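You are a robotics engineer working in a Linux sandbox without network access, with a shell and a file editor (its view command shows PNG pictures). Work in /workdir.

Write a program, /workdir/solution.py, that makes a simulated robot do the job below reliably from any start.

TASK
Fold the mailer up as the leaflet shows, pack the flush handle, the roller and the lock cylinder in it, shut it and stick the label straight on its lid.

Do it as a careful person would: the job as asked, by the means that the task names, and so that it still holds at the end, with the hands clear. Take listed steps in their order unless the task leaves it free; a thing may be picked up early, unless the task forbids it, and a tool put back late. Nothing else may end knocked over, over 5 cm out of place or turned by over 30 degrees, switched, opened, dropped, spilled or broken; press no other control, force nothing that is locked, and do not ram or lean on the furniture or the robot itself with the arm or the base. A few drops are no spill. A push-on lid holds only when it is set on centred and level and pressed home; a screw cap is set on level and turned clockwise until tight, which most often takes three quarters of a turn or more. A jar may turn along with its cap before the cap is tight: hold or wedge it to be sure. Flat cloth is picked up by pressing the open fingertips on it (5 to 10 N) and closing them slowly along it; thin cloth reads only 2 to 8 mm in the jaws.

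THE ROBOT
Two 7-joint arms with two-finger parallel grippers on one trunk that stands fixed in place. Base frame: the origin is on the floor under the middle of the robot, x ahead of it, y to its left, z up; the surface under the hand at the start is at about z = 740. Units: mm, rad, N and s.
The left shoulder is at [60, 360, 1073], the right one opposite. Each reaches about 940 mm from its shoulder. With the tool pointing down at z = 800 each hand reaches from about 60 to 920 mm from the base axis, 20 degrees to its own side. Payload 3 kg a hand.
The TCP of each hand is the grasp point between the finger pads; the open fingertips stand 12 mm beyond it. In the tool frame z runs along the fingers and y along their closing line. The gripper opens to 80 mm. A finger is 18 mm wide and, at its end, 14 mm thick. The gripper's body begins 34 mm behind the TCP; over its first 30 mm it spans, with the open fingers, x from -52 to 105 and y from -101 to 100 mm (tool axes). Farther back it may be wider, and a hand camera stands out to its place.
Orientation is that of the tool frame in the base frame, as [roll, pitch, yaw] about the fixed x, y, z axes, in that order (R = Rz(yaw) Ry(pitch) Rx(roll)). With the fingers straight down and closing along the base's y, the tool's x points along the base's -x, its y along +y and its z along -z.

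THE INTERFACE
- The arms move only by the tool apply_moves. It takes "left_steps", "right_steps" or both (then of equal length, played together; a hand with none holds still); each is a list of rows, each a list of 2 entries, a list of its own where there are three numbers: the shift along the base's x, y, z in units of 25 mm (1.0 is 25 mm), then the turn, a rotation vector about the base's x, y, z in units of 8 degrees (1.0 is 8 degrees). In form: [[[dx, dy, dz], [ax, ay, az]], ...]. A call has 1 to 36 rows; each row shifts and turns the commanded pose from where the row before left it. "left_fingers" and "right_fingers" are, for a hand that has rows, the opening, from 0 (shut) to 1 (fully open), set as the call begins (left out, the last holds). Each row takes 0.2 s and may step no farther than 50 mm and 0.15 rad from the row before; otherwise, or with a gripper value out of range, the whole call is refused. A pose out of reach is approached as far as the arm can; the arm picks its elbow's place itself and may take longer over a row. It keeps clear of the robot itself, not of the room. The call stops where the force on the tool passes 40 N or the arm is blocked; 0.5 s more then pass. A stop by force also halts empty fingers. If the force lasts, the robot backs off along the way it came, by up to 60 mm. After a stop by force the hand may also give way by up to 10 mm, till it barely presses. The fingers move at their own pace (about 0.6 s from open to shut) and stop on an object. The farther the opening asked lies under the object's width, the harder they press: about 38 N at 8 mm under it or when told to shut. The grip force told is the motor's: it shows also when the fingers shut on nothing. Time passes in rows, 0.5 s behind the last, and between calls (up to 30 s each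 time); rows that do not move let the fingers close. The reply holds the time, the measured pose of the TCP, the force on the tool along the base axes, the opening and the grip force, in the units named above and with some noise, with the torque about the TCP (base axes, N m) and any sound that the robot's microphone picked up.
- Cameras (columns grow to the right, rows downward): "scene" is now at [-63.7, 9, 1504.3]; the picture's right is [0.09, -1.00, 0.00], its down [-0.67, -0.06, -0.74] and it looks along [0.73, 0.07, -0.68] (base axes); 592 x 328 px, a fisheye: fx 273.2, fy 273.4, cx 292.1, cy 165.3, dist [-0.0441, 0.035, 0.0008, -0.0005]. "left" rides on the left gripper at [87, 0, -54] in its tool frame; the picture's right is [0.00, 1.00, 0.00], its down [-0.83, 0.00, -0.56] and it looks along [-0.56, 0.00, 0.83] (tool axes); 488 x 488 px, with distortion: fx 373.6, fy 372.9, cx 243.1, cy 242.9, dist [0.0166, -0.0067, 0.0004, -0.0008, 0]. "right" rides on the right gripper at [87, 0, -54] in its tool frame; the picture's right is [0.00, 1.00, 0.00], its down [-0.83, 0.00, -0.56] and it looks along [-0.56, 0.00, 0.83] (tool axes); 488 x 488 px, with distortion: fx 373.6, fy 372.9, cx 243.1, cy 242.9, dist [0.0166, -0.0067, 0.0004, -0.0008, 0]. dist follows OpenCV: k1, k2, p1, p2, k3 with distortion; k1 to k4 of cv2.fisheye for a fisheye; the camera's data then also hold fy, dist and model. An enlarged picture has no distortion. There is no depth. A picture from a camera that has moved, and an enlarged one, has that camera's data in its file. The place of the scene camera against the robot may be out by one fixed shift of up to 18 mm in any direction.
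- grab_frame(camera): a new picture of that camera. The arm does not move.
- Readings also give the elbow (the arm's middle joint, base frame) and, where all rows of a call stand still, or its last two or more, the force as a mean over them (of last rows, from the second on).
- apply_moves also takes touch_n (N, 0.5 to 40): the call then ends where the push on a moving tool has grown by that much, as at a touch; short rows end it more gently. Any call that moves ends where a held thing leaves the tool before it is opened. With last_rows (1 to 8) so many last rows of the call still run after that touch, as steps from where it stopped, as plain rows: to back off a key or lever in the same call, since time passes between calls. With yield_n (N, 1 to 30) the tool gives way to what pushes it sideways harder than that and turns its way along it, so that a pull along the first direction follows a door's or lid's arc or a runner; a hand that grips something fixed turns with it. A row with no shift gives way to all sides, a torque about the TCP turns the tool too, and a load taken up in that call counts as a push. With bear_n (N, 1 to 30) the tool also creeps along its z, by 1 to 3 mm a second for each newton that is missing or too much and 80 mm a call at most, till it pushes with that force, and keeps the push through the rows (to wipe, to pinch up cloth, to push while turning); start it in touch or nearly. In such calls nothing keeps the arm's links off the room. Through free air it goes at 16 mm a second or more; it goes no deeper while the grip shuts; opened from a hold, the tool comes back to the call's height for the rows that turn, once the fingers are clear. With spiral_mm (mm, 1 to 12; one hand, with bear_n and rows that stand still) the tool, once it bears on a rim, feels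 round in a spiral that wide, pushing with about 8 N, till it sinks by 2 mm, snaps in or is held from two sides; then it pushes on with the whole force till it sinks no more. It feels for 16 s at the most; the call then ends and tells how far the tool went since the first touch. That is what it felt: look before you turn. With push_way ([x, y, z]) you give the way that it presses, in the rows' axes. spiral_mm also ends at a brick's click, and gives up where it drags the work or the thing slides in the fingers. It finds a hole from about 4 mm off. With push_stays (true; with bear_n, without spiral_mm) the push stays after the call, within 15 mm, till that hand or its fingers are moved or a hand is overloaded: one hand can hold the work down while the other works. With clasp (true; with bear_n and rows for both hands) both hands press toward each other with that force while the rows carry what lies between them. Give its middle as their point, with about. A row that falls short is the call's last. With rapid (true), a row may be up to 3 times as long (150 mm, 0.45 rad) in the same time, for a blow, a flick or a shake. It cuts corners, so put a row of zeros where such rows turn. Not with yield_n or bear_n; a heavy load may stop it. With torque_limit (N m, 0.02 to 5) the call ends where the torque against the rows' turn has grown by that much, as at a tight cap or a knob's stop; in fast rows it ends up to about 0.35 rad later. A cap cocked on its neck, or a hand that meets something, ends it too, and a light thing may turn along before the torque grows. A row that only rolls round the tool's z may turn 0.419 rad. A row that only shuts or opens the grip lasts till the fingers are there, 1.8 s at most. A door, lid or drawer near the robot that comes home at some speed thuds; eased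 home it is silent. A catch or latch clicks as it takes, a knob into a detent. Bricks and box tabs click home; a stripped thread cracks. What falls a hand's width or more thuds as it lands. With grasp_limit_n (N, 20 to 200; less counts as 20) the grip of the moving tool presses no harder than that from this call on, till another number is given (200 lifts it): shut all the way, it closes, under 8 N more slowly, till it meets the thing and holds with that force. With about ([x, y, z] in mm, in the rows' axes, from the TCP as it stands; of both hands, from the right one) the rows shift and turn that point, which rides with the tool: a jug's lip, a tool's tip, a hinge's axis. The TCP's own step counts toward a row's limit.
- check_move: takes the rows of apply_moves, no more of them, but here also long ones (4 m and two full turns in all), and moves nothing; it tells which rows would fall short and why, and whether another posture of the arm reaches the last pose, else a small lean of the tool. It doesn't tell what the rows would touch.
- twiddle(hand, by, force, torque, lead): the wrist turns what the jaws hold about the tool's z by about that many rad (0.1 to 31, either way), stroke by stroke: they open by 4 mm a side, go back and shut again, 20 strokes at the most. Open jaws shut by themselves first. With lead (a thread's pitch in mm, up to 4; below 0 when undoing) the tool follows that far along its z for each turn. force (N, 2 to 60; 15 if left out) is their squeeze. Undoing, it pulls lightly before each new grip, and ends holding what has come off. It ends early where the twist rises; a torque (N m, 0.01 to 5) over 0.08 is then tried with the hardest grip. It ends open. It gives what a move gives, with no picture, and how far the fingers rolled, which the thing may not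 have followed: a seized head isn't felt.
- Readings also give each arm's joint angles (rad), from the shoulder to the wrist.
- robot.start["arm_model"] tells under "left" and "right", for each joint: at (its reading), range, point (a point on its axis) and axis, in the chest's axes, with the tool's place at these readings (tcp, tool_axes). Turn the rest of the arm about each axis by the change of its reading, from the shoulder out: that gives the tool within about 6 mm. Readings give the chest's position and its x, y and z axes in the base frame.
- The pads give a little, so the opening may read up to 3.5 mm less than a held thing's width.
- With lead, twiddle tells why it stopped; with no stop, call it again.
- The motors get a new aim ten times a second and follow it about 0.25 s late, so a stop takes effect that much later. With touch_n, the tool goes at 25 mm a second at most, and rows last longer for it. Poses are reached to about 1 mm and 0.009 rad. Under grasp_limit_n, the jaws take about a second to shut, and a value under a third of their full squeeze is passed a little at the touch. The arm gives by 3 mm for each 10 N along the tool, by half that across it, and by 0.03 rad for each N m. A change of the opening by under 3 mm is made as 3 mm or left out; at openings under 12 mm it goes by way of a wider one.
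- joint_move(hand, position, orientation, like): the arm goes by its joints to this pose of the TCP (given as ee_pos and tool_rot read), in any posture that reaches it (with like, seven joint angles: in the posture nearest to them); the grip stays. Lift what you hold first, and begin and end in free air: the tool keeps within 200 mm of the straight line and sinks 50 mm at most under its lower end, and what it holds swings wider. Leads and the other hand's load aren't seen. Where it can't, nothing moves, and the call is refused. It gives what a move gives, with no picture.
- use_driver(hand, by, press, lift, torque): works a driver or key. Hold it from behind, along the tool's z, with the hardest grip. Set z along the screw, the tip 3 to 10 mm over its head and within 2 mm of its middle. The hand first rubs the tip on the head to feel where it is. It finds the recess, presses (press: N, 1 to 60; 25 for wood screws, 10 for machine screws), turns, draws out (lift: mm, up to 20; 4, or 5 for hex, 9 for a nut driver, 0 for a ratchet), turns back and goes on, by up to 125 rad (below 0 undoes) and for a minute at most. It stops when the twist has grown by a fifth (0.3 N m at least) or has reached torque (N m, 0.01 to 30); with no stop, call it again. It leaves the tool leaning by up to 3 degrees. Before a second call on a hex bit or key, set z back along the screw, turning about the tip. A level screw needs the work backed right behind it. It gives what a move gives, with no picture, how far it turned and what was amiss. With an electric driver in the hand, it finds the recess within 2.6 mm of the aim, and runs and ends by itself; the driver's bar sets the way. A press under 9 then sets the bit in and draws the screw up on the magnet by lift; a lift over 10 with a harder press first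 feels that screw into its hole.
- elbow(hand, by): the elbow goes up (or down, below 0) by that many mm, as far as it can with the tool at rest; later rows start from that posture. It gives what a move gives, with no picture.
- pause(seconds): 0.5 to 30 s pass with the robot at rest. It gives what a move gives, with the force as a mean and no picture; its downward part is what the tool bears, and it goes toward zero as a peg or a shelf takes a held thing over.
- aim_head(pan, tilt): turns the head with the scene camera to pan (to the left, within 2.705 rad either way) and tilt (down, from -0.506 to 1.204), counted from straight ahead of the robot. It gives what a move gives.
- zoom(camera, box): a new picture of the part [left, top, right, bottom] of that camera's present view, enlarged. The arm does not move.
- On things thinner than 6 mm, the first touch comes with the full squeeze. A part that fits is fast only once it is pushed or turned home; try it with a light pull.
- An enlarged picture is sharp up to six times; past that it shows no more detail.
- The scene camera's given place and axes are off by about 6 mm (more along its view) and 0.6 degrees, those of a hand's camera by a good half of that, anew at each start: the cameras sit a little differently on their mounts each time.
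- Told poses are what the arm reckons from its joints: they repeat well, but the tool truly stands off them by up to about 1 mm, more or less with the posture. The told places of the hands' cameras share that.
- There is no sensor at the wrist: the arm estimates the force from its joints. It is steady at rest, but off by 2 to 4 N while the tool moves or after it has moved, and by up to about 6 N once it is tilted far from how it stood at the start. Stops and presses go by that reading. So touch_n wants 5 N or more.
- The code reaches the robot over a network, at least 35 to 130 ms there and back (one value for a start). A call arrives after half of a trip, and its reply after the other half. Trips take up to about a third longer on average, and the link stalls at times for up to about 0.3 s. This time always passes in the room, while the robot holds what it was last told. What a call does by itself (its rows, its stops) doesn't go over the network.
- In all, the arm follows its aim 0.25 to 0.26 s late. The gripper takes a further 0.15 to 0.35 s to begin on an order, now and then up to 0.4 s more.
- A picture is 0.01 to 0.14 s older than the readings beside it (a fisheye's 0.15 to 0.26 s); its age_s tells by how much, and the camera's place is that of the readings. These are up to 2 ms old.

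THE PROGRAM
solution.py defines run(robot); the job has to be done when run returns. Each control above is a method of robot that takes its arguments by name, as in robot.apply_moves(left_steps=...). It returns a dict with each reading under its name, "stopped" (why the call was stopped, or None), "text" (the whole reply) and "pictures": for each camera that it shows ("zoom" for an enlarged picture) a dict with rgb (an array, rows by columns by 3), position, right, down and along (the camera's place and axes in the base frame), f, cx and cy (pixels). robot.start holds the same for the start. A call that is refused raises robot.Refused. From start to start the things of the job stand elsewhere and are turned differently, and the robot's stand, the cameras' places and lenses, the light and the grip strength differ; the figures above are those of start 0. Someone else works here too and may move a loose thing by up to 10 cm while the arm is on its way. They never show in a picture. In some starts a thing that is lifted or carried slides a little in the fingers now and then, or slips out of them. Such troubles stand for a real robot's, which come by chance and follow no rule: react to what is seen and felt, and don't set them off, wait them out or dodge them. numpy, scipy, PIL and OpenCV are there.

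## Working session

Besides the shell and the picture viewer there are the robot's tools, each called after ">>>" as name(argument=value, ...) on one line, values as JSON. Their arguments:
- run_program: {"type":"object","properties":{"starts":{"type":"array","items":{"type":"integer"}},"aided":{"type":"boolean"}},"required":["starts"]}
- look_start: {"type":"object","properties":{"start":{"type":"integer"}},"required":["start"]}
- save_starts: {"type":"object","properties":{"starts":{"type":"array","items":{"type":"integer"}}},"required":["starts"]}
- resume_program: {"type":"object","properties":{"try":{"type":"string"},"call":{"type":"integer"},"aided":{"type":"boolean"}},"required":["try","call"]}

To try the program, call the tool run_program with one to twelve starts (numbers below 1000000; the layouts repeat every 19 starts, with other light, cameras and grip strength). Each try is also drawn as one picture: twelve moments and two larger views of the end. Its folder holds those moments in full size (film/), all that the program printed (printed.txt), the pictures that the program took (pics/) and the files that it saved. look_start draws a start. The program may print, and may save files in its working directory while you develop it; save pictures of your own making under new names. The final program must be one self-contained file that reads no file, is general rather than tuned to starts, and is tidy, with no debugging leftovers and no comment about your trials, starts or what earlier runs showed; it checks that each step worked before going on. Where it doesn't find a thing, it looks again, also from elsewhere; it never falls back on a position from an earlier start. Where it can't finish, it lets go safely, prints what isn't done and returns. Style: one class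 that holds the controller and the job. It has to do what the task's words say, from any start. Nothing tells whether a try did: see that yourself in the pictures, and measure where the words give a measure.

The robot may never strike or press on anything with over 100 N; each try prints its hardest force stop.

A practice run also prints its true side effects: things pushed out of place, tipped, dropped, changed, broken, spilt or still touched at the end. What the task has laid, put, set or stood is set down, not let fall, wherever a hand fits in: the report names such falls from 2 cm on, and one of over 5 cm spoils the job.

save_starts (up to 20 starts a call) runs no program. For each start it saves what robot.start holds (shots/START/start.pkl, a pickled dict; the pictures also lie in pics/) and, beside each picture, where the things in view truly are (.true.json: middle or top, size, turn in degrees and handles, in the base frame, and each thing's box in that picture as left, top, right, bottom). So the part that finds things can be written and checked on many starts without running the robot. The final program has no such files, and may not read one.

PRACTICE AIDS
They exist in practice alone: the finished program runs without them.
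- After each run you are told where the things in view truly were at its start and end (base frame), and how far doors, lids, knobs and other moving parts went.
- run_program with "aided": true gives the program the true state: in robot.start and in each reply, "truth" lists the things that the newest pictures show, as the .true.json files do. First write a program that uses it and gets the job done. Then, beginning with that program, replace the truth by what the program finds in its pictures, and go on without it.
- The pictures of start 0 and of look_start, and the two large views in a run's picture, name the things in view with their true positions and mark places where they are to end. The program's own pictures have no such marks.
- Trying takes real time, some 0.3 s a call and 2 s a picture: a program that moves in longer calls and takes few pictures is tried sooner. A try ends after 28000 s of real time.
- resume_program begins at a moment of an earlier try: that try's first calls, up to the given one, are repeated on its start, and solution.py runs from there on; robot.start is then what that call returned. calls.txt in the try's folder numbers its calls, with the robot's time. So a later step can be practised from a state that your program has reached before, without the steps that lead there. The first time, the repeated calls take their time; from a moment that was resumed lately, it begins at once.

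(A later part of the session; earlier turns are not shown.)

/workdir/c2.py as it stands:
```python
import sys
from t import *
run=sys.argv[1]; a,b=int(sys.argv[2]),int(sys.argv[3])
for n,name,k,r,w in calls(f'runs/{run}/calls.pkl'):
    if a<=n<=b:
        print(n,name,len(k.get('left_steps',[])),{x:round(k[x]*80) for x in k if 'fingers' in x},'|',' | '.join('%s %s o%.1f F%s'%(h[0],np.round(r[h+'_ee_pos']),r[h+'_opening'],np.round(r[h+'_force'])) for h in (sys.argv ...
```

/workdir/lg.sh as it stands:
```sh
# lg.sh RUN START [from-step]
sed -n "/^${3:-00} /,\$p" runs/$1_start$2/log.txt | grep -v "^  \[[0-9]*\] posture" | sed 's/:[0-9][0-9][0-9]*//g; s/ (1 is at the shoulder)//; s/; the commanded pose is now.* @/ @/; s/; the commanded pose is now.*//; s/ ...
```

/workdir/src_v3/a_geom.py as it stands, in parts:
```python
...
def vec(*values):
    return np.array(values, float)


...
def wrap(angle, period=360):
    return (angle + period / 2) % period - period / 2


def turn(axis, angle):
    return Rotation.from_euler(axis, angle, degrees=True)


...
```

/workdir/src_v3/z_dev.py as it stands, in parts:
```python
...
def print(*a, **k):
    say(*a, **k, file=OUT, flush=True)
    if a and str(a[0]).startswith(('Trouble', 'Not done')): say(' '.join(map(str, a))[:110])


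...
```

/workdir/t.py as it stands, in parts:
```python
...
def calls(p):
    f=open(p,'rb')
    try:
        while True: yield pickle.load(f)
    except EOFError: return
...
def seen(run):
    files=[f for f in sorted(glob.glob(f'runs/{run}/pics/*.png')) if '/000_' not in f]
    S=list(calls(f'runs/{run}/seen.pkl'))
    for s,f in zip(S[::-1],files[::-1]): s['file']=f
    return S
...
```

```bash
cd /workdir; cat c3.py c4.py; cat exp.py; ls runs | tail -30
```

```text
from t import *
import json
for K in (0,3,6,9,11,12,13,14,16):
    st=pickle.load(open(f'shots/{K}/start.pkl','rb')); o=new(st); o.arms=st['arm_model']
    for f in glob.glob(f'shots/{K}/pics/*.true.json'):
        for t in json.load(open(f))['things']:
            if t['name']=='label': lab=vec(*t['centre'][:2],t['yaw'])
    o.state.update(x=450,y=-20,yaw=-90,back=90,lid=90,tuck=90); o.work_on_mailer(); o.label=lab; o.hold=None; o.aim={h:o.measured(h) for h in HANDS}
    def path(rise,hold):
        grip = at((0, -22.5 - 11 * cos(rise), LABEL_HEIGHT + 11 * sin(rise)), o.slanted(rise, hold))
        peel = [shifted(grip, 0, dy, dz) for dy, dz in ((1, 12), (6, 30), (18, 55), (32, 90))]
        return [o.seen_from(o.label, pose) for pose in (back(grip, 50), grip, *peel)]
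    for rise in (38,48,58,70):
        print('%2d'%K,lab,rise,*['%s %5.2f'%(hold,max(o.ease('right',path(rise,hold),p) for p in POSTURES)) for hold in ((0,1),(20,1),(0,-1),(25,-1),(35,-1),(45,-1))],flush=True)
from t import *
st=pickle.load(open(f'shots/0/start.pkl','rb')); o=new(st); o.arms=st['arm_model']; o.hold=None; o.aim={h:o.measured(h) for h in HANDS}
def laying(hold,rise,height):
    rot=o.slanted(rise,hold); return at((14,-35.8+0.33*height,60.5+height),rot)
for place in ((402,-26,-90),(385,-51,-92),(442,16,-94),(410,-110,-90),(480,-26,-90),(520,-26,-90)):
    o.state.update(x=place[0],y=place[1],yaw=place[2],back=90,lid=90,tuck=90); o.work_on_mailer()
    for rise in (52,64,76):
        out=[]
        for hold in ((0,1),(20,1),(0,-1),(25,-1),(35,-1),(45,-1)):
            path=[laying(hold,rise,110),shifted(laying(hold,rise,18),dy=-40)]
            es=[o.ease('right',path,p) for p in POSTURES]
            out.append('%s %.2f/%d'%(hold,max(es),np.argmax(es)))
        print(place,rise,*out)

087_start3
088_start12
089_start0
089_start1
089_start4
089_start5
090_start0
090_start1
090_start10
090_start11
090_start2
090_start3
090_start4
090_start5
090_start6
090_start7
090_start8
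090_start9
091_start19
091_start20
091_start21
091_start22
091_start23
091_start24
091_start26
091_start28
091_start29
091_start31
091_start32
091_start34
```

```bash
cd /workdir && sh lg.sh 091 26 19; sh lg.sh 091 31 21 | head -30; python3 c2.py 091_start26 500 900 r 2>/dev/null | grep -i -n "lay_label\|peel" | cut -c1-220
```

```text
19 raising the lid @493 t=984 cpu=27
  [513] look 0.81 moved[-0.6 -0.5  0.5] err[ 1.5 -0.2 -0.2]  lid=-13(+3) tuck=54(-2) Lwing=90(+1)
20 shutting the lid @513 t=1029 cpu=28
  [518] STOP stopped in row 30 (left hand): the force on the tool passed its limit at 50 N (the reading @ shut_lid
        l p[-20.   2. 119.] e[  0.5 -88.7 -70.6] F[-1. -0.  5.] o70.3 q[-0.8  1.2  1.4  2.2 -1.2  1.3 -0.3]
  [518] raised at shut_lid
Trouble in shutting the lid: stopped in row 30 (left hand): the force on the tool passed its limit at 50 N (the readings are from after the stop)
  [528] look 0.78 moved[27.5 34.2 13.2] err[ 0.7 -1.  -0. ]  lid=6(+2) tuck=69(-17) Rwing=84(+0)
  [544] look 0.81 moved[-1.7  1.   0. ] err[ 0.9 -2.1  0. ]  lid=92(+2) tuck=88(+2)
21 sticking the label on @544 t=1100 cpu=31
  [545] label 60.5 None ([602.0, -318.0, 815.0], -97.0, 0, 'rel -17') 
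  [546] label 75.0 [ 602.5 -315.2  262.5] ([602.0, -318.0, 815.0], -97.0, 0, 'rel -17') mine -17.5
  [554] look 0.81 moved[-0.9  2.1 -0. ] err[ 1.1 -2.   0.1]  Rtop=93(-4)
  hold (0, 1)
  [567] label 60.5 [499.   83.2 280.3] ([499.0, 84.0, 800.0], -80.0, 2, 'rel 0') mine 0.2
  [568] look 0.79 moved[-0.1  2.  -0.1] err[ 0.8 -1.8 -0.1]  
22 pressing the label down @568 t=1144 cpu=34
  [569] label 60.5 [499.1  83.2 280.2] ([499.0, 84.0, 800.0], -80.0, 2, 'rel 0') mine 0.3
  [576] look 0.80 moved[-0.8  1.8  0.1] err[ 1.1 -1.3 -0.1]  
end @576 t=1163
21 sticking the label on @536 t=1102 cpu=32
  [537] label 60.5 None ([429.0, -385.0, 815.0], -90.0, 0, 'rel 4') 
  [538] label 75.0 None ([429.0, -385.0, 815.0], -90.0, 0, 'rel 4') 
  [541] label 75.0 [ 429.2 -384.1  269.7] ([429.0, -385.0, 815.0], -90.0, 0, 'rel 4') mine 3.8
  [544] suit right 0.34 True [ 371. -410.  872.] suit < peel_label < put_label_on
  [545] suit right 0.34 True [ 371. -410.  872.] peel_label < put_label_on
  [546] ease right 0.33 [ 0.2 -0.3 -0.5  3.   1.6  0.4 -0.4] travel < peel_label < put_label_on
  [548] STOP stopped in row 1 (right hand): the force on the tool passed its limit at 40 N (the reading @ peel_label < put_label_on
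        r p[407. -20.  94.] e[-0.4 -2.5  0.6] F[ 1.  3. 10.] o3.6 q[ 0.3 -0.  -0.4  2.9  1.9  0.5 -0.6]
  [548] raised at peel_label < put_label_on
Trouble in sticking the label on: stopped in row 1 (right hand): the force on the tool passed its limit at 40 N (the readings are from after the stop)
  [551] look 0.85 moved[-0.2 -0.7  0.1] err[ 0.8  0.1 -0.1]  
  [552] label 60.5 None ([487.0, -414.0, 924.0], -1.0, 90, 'rel 93') 
  [553] label 75.0 None ([487.0, -415.0, 924.0], 0.0, 90, 'rel 94') 
  [556] label 75.0 None ([410.0, -326.0, 1013.0], -22.0, 85, 'rel 72') 
  [560] label 75.0 None ([657.0, -331.0, 1012.0], -79.0, 78, 'rel 15') 
  [564] label 75.0 None ([465.0, -6.0, 1012.0], -39.0, 83, 'rel 55') 
  [565] raised at seek < seek_label < peel_label < put_label_on
Trouble in sticking the label on: the label is not in sight
  [567] look 0.87 moved[-0.8 -0.1  0.1] err[ 0.8  0.4 -0. ]  
  [568] label 60.5 None ([489.0, -415.0, 927.0], -80.0, 91, 'rel 14') 
  [569] label 75.0 None ([489.0, -415.0, 927.0], -79.0, 91, 'rel 15') 
  [572] label 75.0 None ([419.0, -330.0, 1012.0], -76.0, 88, 'rel 18') 
  [576] label 75.0 None ([654.0, -330.0, 1012.0], -74.0, 81, 'rel 20') 
  [580] label 75.0 None ([467.0, -6.0, 1012.0], -51.0, 83, 'rel 43') 
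  [581] raised at seek < seek_label < peel_label < put_label_on
Trouble in sticking the label on: the label is not in sight
  [583] look 0.85 moved[-0.8 -0.4  0. ] err[ 0.8  0.1 -0.1]  
  [584] label 60.5 None ([489.0, -415.0, 927.0], -87.0, 90, 'rel 7') 
  [585] label 75.0 None ([489.0, -415.0, 927.0], -86.0, 90, 'rel 8') 
```

```bash
cd /workdir && cat c2.py t.py b5.py b6.py; ls runs/091_start26 runs/091_start26/film
```

```text
import sys
from t import *
run=sys.argv[1]; a,b=int(sys.argv[2]),int(sys.argv[3])
for n,name,k,r,w in calls(f'runs/{run}/calls.pkl'):
    if a<=n<=b:
        print(n,name,len(k.get('left_steps',[])),{x:round(k[x]*80) for x in k if 'fingers' in x},'|',' | '.join('%s %s o%.1f F%s'%(h[0],np.round(r[h+'_ee_pos']),r[h+'_opening'],np.round(r[h+'_force'])) for h in (sys.argv[4:] or ['left'])),(r['stopped'] or '')[:50],w[:50])
from off import *
def calls(p):
    f=open(p,'rb')
    try:
        while True: yield pickle.load(f)
    except EOFError: return
if __name__=='__main__':
  for k in (0,1,4,5):
    st=pickle.load(open(f'shots/{k}/start.pkl','rb')); o=new(st); o.arms=st['arm_model']; o.chest=vec(*st['chest position'])
    prev=st
    print('start',k)
    for n,name,a,r,w in calls(f'runs/089_start{k}/calls.pkl'):
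        if name=='apply_moves':
            for h in HANDS:
                steps=a[h+'_steps']
                if np.abs(np.array(steps)).sum()<0.1: continue
                o.reading=prev; p,R=o.measured(h); poses=[]
                for d,t in steps: p=p+25*np.array(d); R=Rotation.from_rotvec(8*np.array(t),degrees=True)*R; poses.append((p,R))
                q,e=o.follow(h,vec(*prev[h+'_joint angles']),poses); qt=vec(*r[h+'_joint angles'])
                if np.abs(q-qt).max()>0.12: print(n,h[0],np.round(prev[h+'_joint angles'],1),'->',qt.round(1),'pred',q.round(1),'e %.2f'%e,'dt %.1f/%.1f'%(r['time']-prev['time'],len(steps)*.2+.6))
        prev=r
def seen(run):
    files=[f for f in sorted(glob.glob(f'runs/{run}/pics/*.png')) if '/000_' not in f]
    S=list(calls(f'runs/{run}/seen.pkl'))
    for s,f in zip(S[::-1],files[::-1]): s['file']=f
    return S
def restore(s,run=None,ck=None):
    o=new(s['reading'])
    if ck: o.__dict__.update(pickle.load(open(f'runs/{run}/ck_{ck}.pkl','rb')))
    o.state={'tilt':0.,**s['state']}; o.items=dict(s['items']); o.locked=s['locked']; o.label=s['label']; o.table_tint=s['tint']; o.table_light=s['light']
    v=dict(s['view']); v['rgb']=cv2.imread(s['file'])[:,:,::-1].copy(); o.work_on_mailer()
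    return o,o.prepare(v,v['camera'])
from t import *
import collections
res=collections.defaultdict(list); bad=[]
for run in sys.argv[1:]:
  for k in sorted(glob.glob(f'runs/{run}_start*')):
    r=k[5:]; ck=sorted(glob.glob(k+'/ck_*.pkl'))[-1].split('ck_')[1][:-4]; cnt=collections.Counter()
    for S in seen(r):
        w=S['where']; cam=S['view']['camera']
        if not(('locate' in w and cam=='left') or 'in_tray' in w or 'table_picture' in w) or S['label'] is None: continue
        o,v=restore(S,r,ck)
        for name in ITEMS:
            t=S['truth'].get(name)
            if not t: continue
            c=vec(*t['centre']); tray=c[2]>749.5
            if tray or 'in_tray' in w: continue
            if cam=='left' and not tray and np.linalg.norm(c[:2]-S['reading']['left_ee_pos'][:2])>40: continue
            key=(name,cam,tray); cnt[key]+=1
            if cnt[key]>(5 if cam=='left' and not tray else 1): continue
            o.items.setdefault(name,vec(*c[:2],0))
            p=o.find_item(v,name,np.linalg.norm(MAP-c[:2],axis=-1)<130 if not tray else np.linalg.norm(MAP-o.mailer_place()[:2],axis=-1)<70)
            e=None if p is None else np.r_[turn('z',-t['yaw']).apply([*(p[:2]-c[:2]),0])[:2],wrap(p[2]-t['yaw'],180)]
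            res[key].append(e)
            if e is None or np.abs(e).max()>6: bad.append((S['file'],name,e))
for k,v in sorted(res.items()):
    e=np.array([x for x in v if x is not None]).reshape(-1,3); print(k,len(v),'none',len(v)-len(e),'rms',np.sqrt((e**2).mean(0)),'max',np.abs(e).max(0) if len(e) else '')
for b in bad: print(b)
for k,v in sorted(res.items()):
    if k[1]=='left': print(k,np.array([x[1] for x in v if x is not None]).round())
from t import *
# in_tray areas on saved pictures
for k in sorted(glob.glob(f'runs/{sys.argv[1]}_start*')):
    r=k[5:]
    for S in seen(r):
        if 'in_tray' not in S['where']: continue
        o,v=restore(S)
        floor = o.placed(lattice((-100, -52), (100, 52), 2), o.mailer_place())[None, :, :2]
        print(S['file'],[(n[:2],round(4*o.from_above(v,o.looks_like(v,n)*~v['hidden'],floor,12).sum()/ITEMS[n][0]/ITEMS[n][1],2), n in S['truth'] and S['truth'][n]['centre'][2]>749.5) for n in ITEMS])
runs/091_start26:
calls.pkl
calls.txt
ck_00.pkl
ck_01.pkl
ck_02.pkl
ck_03.pkl
ck_04.pkl
ck_05.pkl
ck_06.pkl
ck_07.pkl
ck_08.pkl
ck_09.pkl
ck_10.pkl
ck_100.pkl
ck_11.pkl
ck_12.pkl
ck_13.pkl
ck_14.pkl
ck_15.pkl
ck_16.pkl
ck_17.pkl
ck_18.pkl
ck_19.pkl
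ck_20.pkl
ck_21.pkl
ck_22.pkl
film
film.png
log.txt
pics
printed.txt
seen.pkl
solution.py

runs/091_start26/film:
00_0s.png
01_35s.png
02_71s.png
03_113s.png
04_161s.png
05_237s.png
06_395s.png
07_553s.png
08_723s.png
09_856s.png
10_1006s.png
11_1163s.png
```

```bash
cd /workdir && cat > d1.py <<'E'
from t import *
import sys
for r in sys.argv[1:]:
    for S in list(calls(f'runs/{r}/seen.pkl'))[-8:]:
        T=S['truth']
        if 'label' in T and 'mailer' in T:
            m=T['mailer']; l=T['label']
            print(r,S['view']['n'],turn('z',-m['yaw']).apply(vec(*l['centre'])-vec(*m['centre'][:2],740)),l['tilt'],wrap(l['yaw']-m['yaw']),S['where'][:40])
print(T['label'])
E
python3 d1.py 091_start26; python3 c2.py 091_start26 546 576 right; cat runs/091_start26/printed.txt | tail -30
```

```text
091_start26 545 [432.2   32.44  75.  ] 0 -17.0 picture:2038 < mailer_picture:682 < labe
091_start26 546 [432.2   32.44  75.  ] 0 -17.0 picture:2038 < table_picture:1069 < seek
091_start26 554 [439.67  57.53 149.  ] 44 -18.0 picture:2038 < mailer_picture:682 < look
091_start26 567 [18.25 -0.17 60.  ] 2 0.0 picture:2038 < mailer_picture:682 < labe
091_start26 568 [18.25 -0.17 60.  ] 2 0.0 picture:2038 < mailer_picture:682 < look
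091_start26 569 [18.25 -0.17 60.  ] 2 0.0 picture:2038 < mailer_picture:682 < labe
091_start26 572 [18.25 -0.17 60.  ] 2 0.0 picture:2038 < mailer_picture:682 < unmo
091_start26 576 [17.26  0.   60.  ] 2 0.0 picture:2038 < mailer_picture:682 < look
{'name': 'label', 'centre': [499.0, 85.0, 800.0], 'size': [76.0, 90.0, 0.0], 'yaw': -80.0, 'tilt': 2, 'foot_top_z': [798.0, 802.0]}
547 joint_move 0 {} | r [ 480. -400.  980.] o23.8 F[-0.  1. -1.]  park_in:444 < park_in:2018 < suit:545 < suit:2022
550 apply_moves 19 {'right_fingers': 46} | r [ 522. -304.  859.] o45.8 F[2. 0. 0.]  travel:554 < peel_label:1822 < put_label_on:1852
551 apply_moves 7 {} | r [ 563. -310.  829.] o45.8 F[-1. -0. -1.]  peel_label:1823 < put_label_on:1852
552 apply_moves 5 {'right_fingers': 0} | r [ 563. -310.  833.] o0.3 F[-2. -2. 13.]  peel_label:1824 < put_label_on:1852
553 apply_moves 19 {} | r [ 595. -315.  920.] o0.3 F[-0. -1. -3.]  peel_label:1826 < put_label_on:1852
556 apply_moves 15 {} | r [492.  85. 920.] o0.3 F[-2. -0.  0.]  travel:554 < lay_label:1831 < lay_label:2086 < put
557 apply_moves 9 {} | r [481.  82. 885.] o0.3 F[ 0. -1.  2.]  lay_label:1832 < lay_label:2086 < put_label_on:185
558 apply_moves 4 {} | r [477.  82. 872.] o0.3 F[0. 0. 1.]  lay_label:1835 < lay_label:2086 < put_label_on:185
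559 apply_moves 5 {} | r [471.  81. 855.] o0.3 F[-0. -1.  1.]  lay_label:1835 < lay_label:2086 < put_label_on:185
560 apply_moves 5 {} | r [466.  80. 840.] o0.3 F[ 0. -0.  1.]  lay_label:1835 < lay_label:2086 < put_label_on:185
561 apply_moves 4 {} | r [462.  79. 828.] o0.3 F[ 1. -1.  2.]  lay_label:1835 < lay_label:2086 < put_label_on:185
562 apply_moves 4 {'right_fingers': 16} | r [468.  80. 832.] o16.4 F[-1. -0. -1.]  lay_label:1836 < lay_label:2086 < put_label_on:185
563 apply_moves 5 {} | r [455.  78. 833.] o16.4 F[ 2.  0. -1.]  lay_label:1837 < lay_label:2086 < put_label_on:185
564 apply_moves 6 {} | r [430.  74. 833.] o16.4 F[ 1.  0. -1.]  lay_label:1838 < lay_label:2086 < put_label_on:185
565 apply_moves 2 {} | r [430.  74. 882.] o16.4 F[-1.  0. -2.]  lay_label:1839 < lay_label:2086 < put_label_on:185
566 apply_moves 18 {} | r [ 479. -400.  980.] o16.4 F[-1. -1. -1.]  park:562 < label_on_lid:1845 < put_label_on:1855
571 apply_moves 14 {'right_fingers': 24} | r [534.  90. 844.] o24.1 F[-2. -2.  2.]  travel:554 < approach:1059 < press_label:1865
573 apply_moves 36 {} | r [482.  80. 814.] o24.1 F[-1. -1.  0.]  press_label:1866
574 apply_moves 10 {} | r [464.  76. 818.] o24.1 F[-1.  0. -1.]  press_label:1866
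575 apply_moves 14 {} | r [ 481. -401.  980.] o24.1 F[-2.  1. -0.]  park:562 < review:1899
Trouble in shutting the lid: stopped in row 30 (left hand): the force on the tool passed its limit at 50 N (th
```

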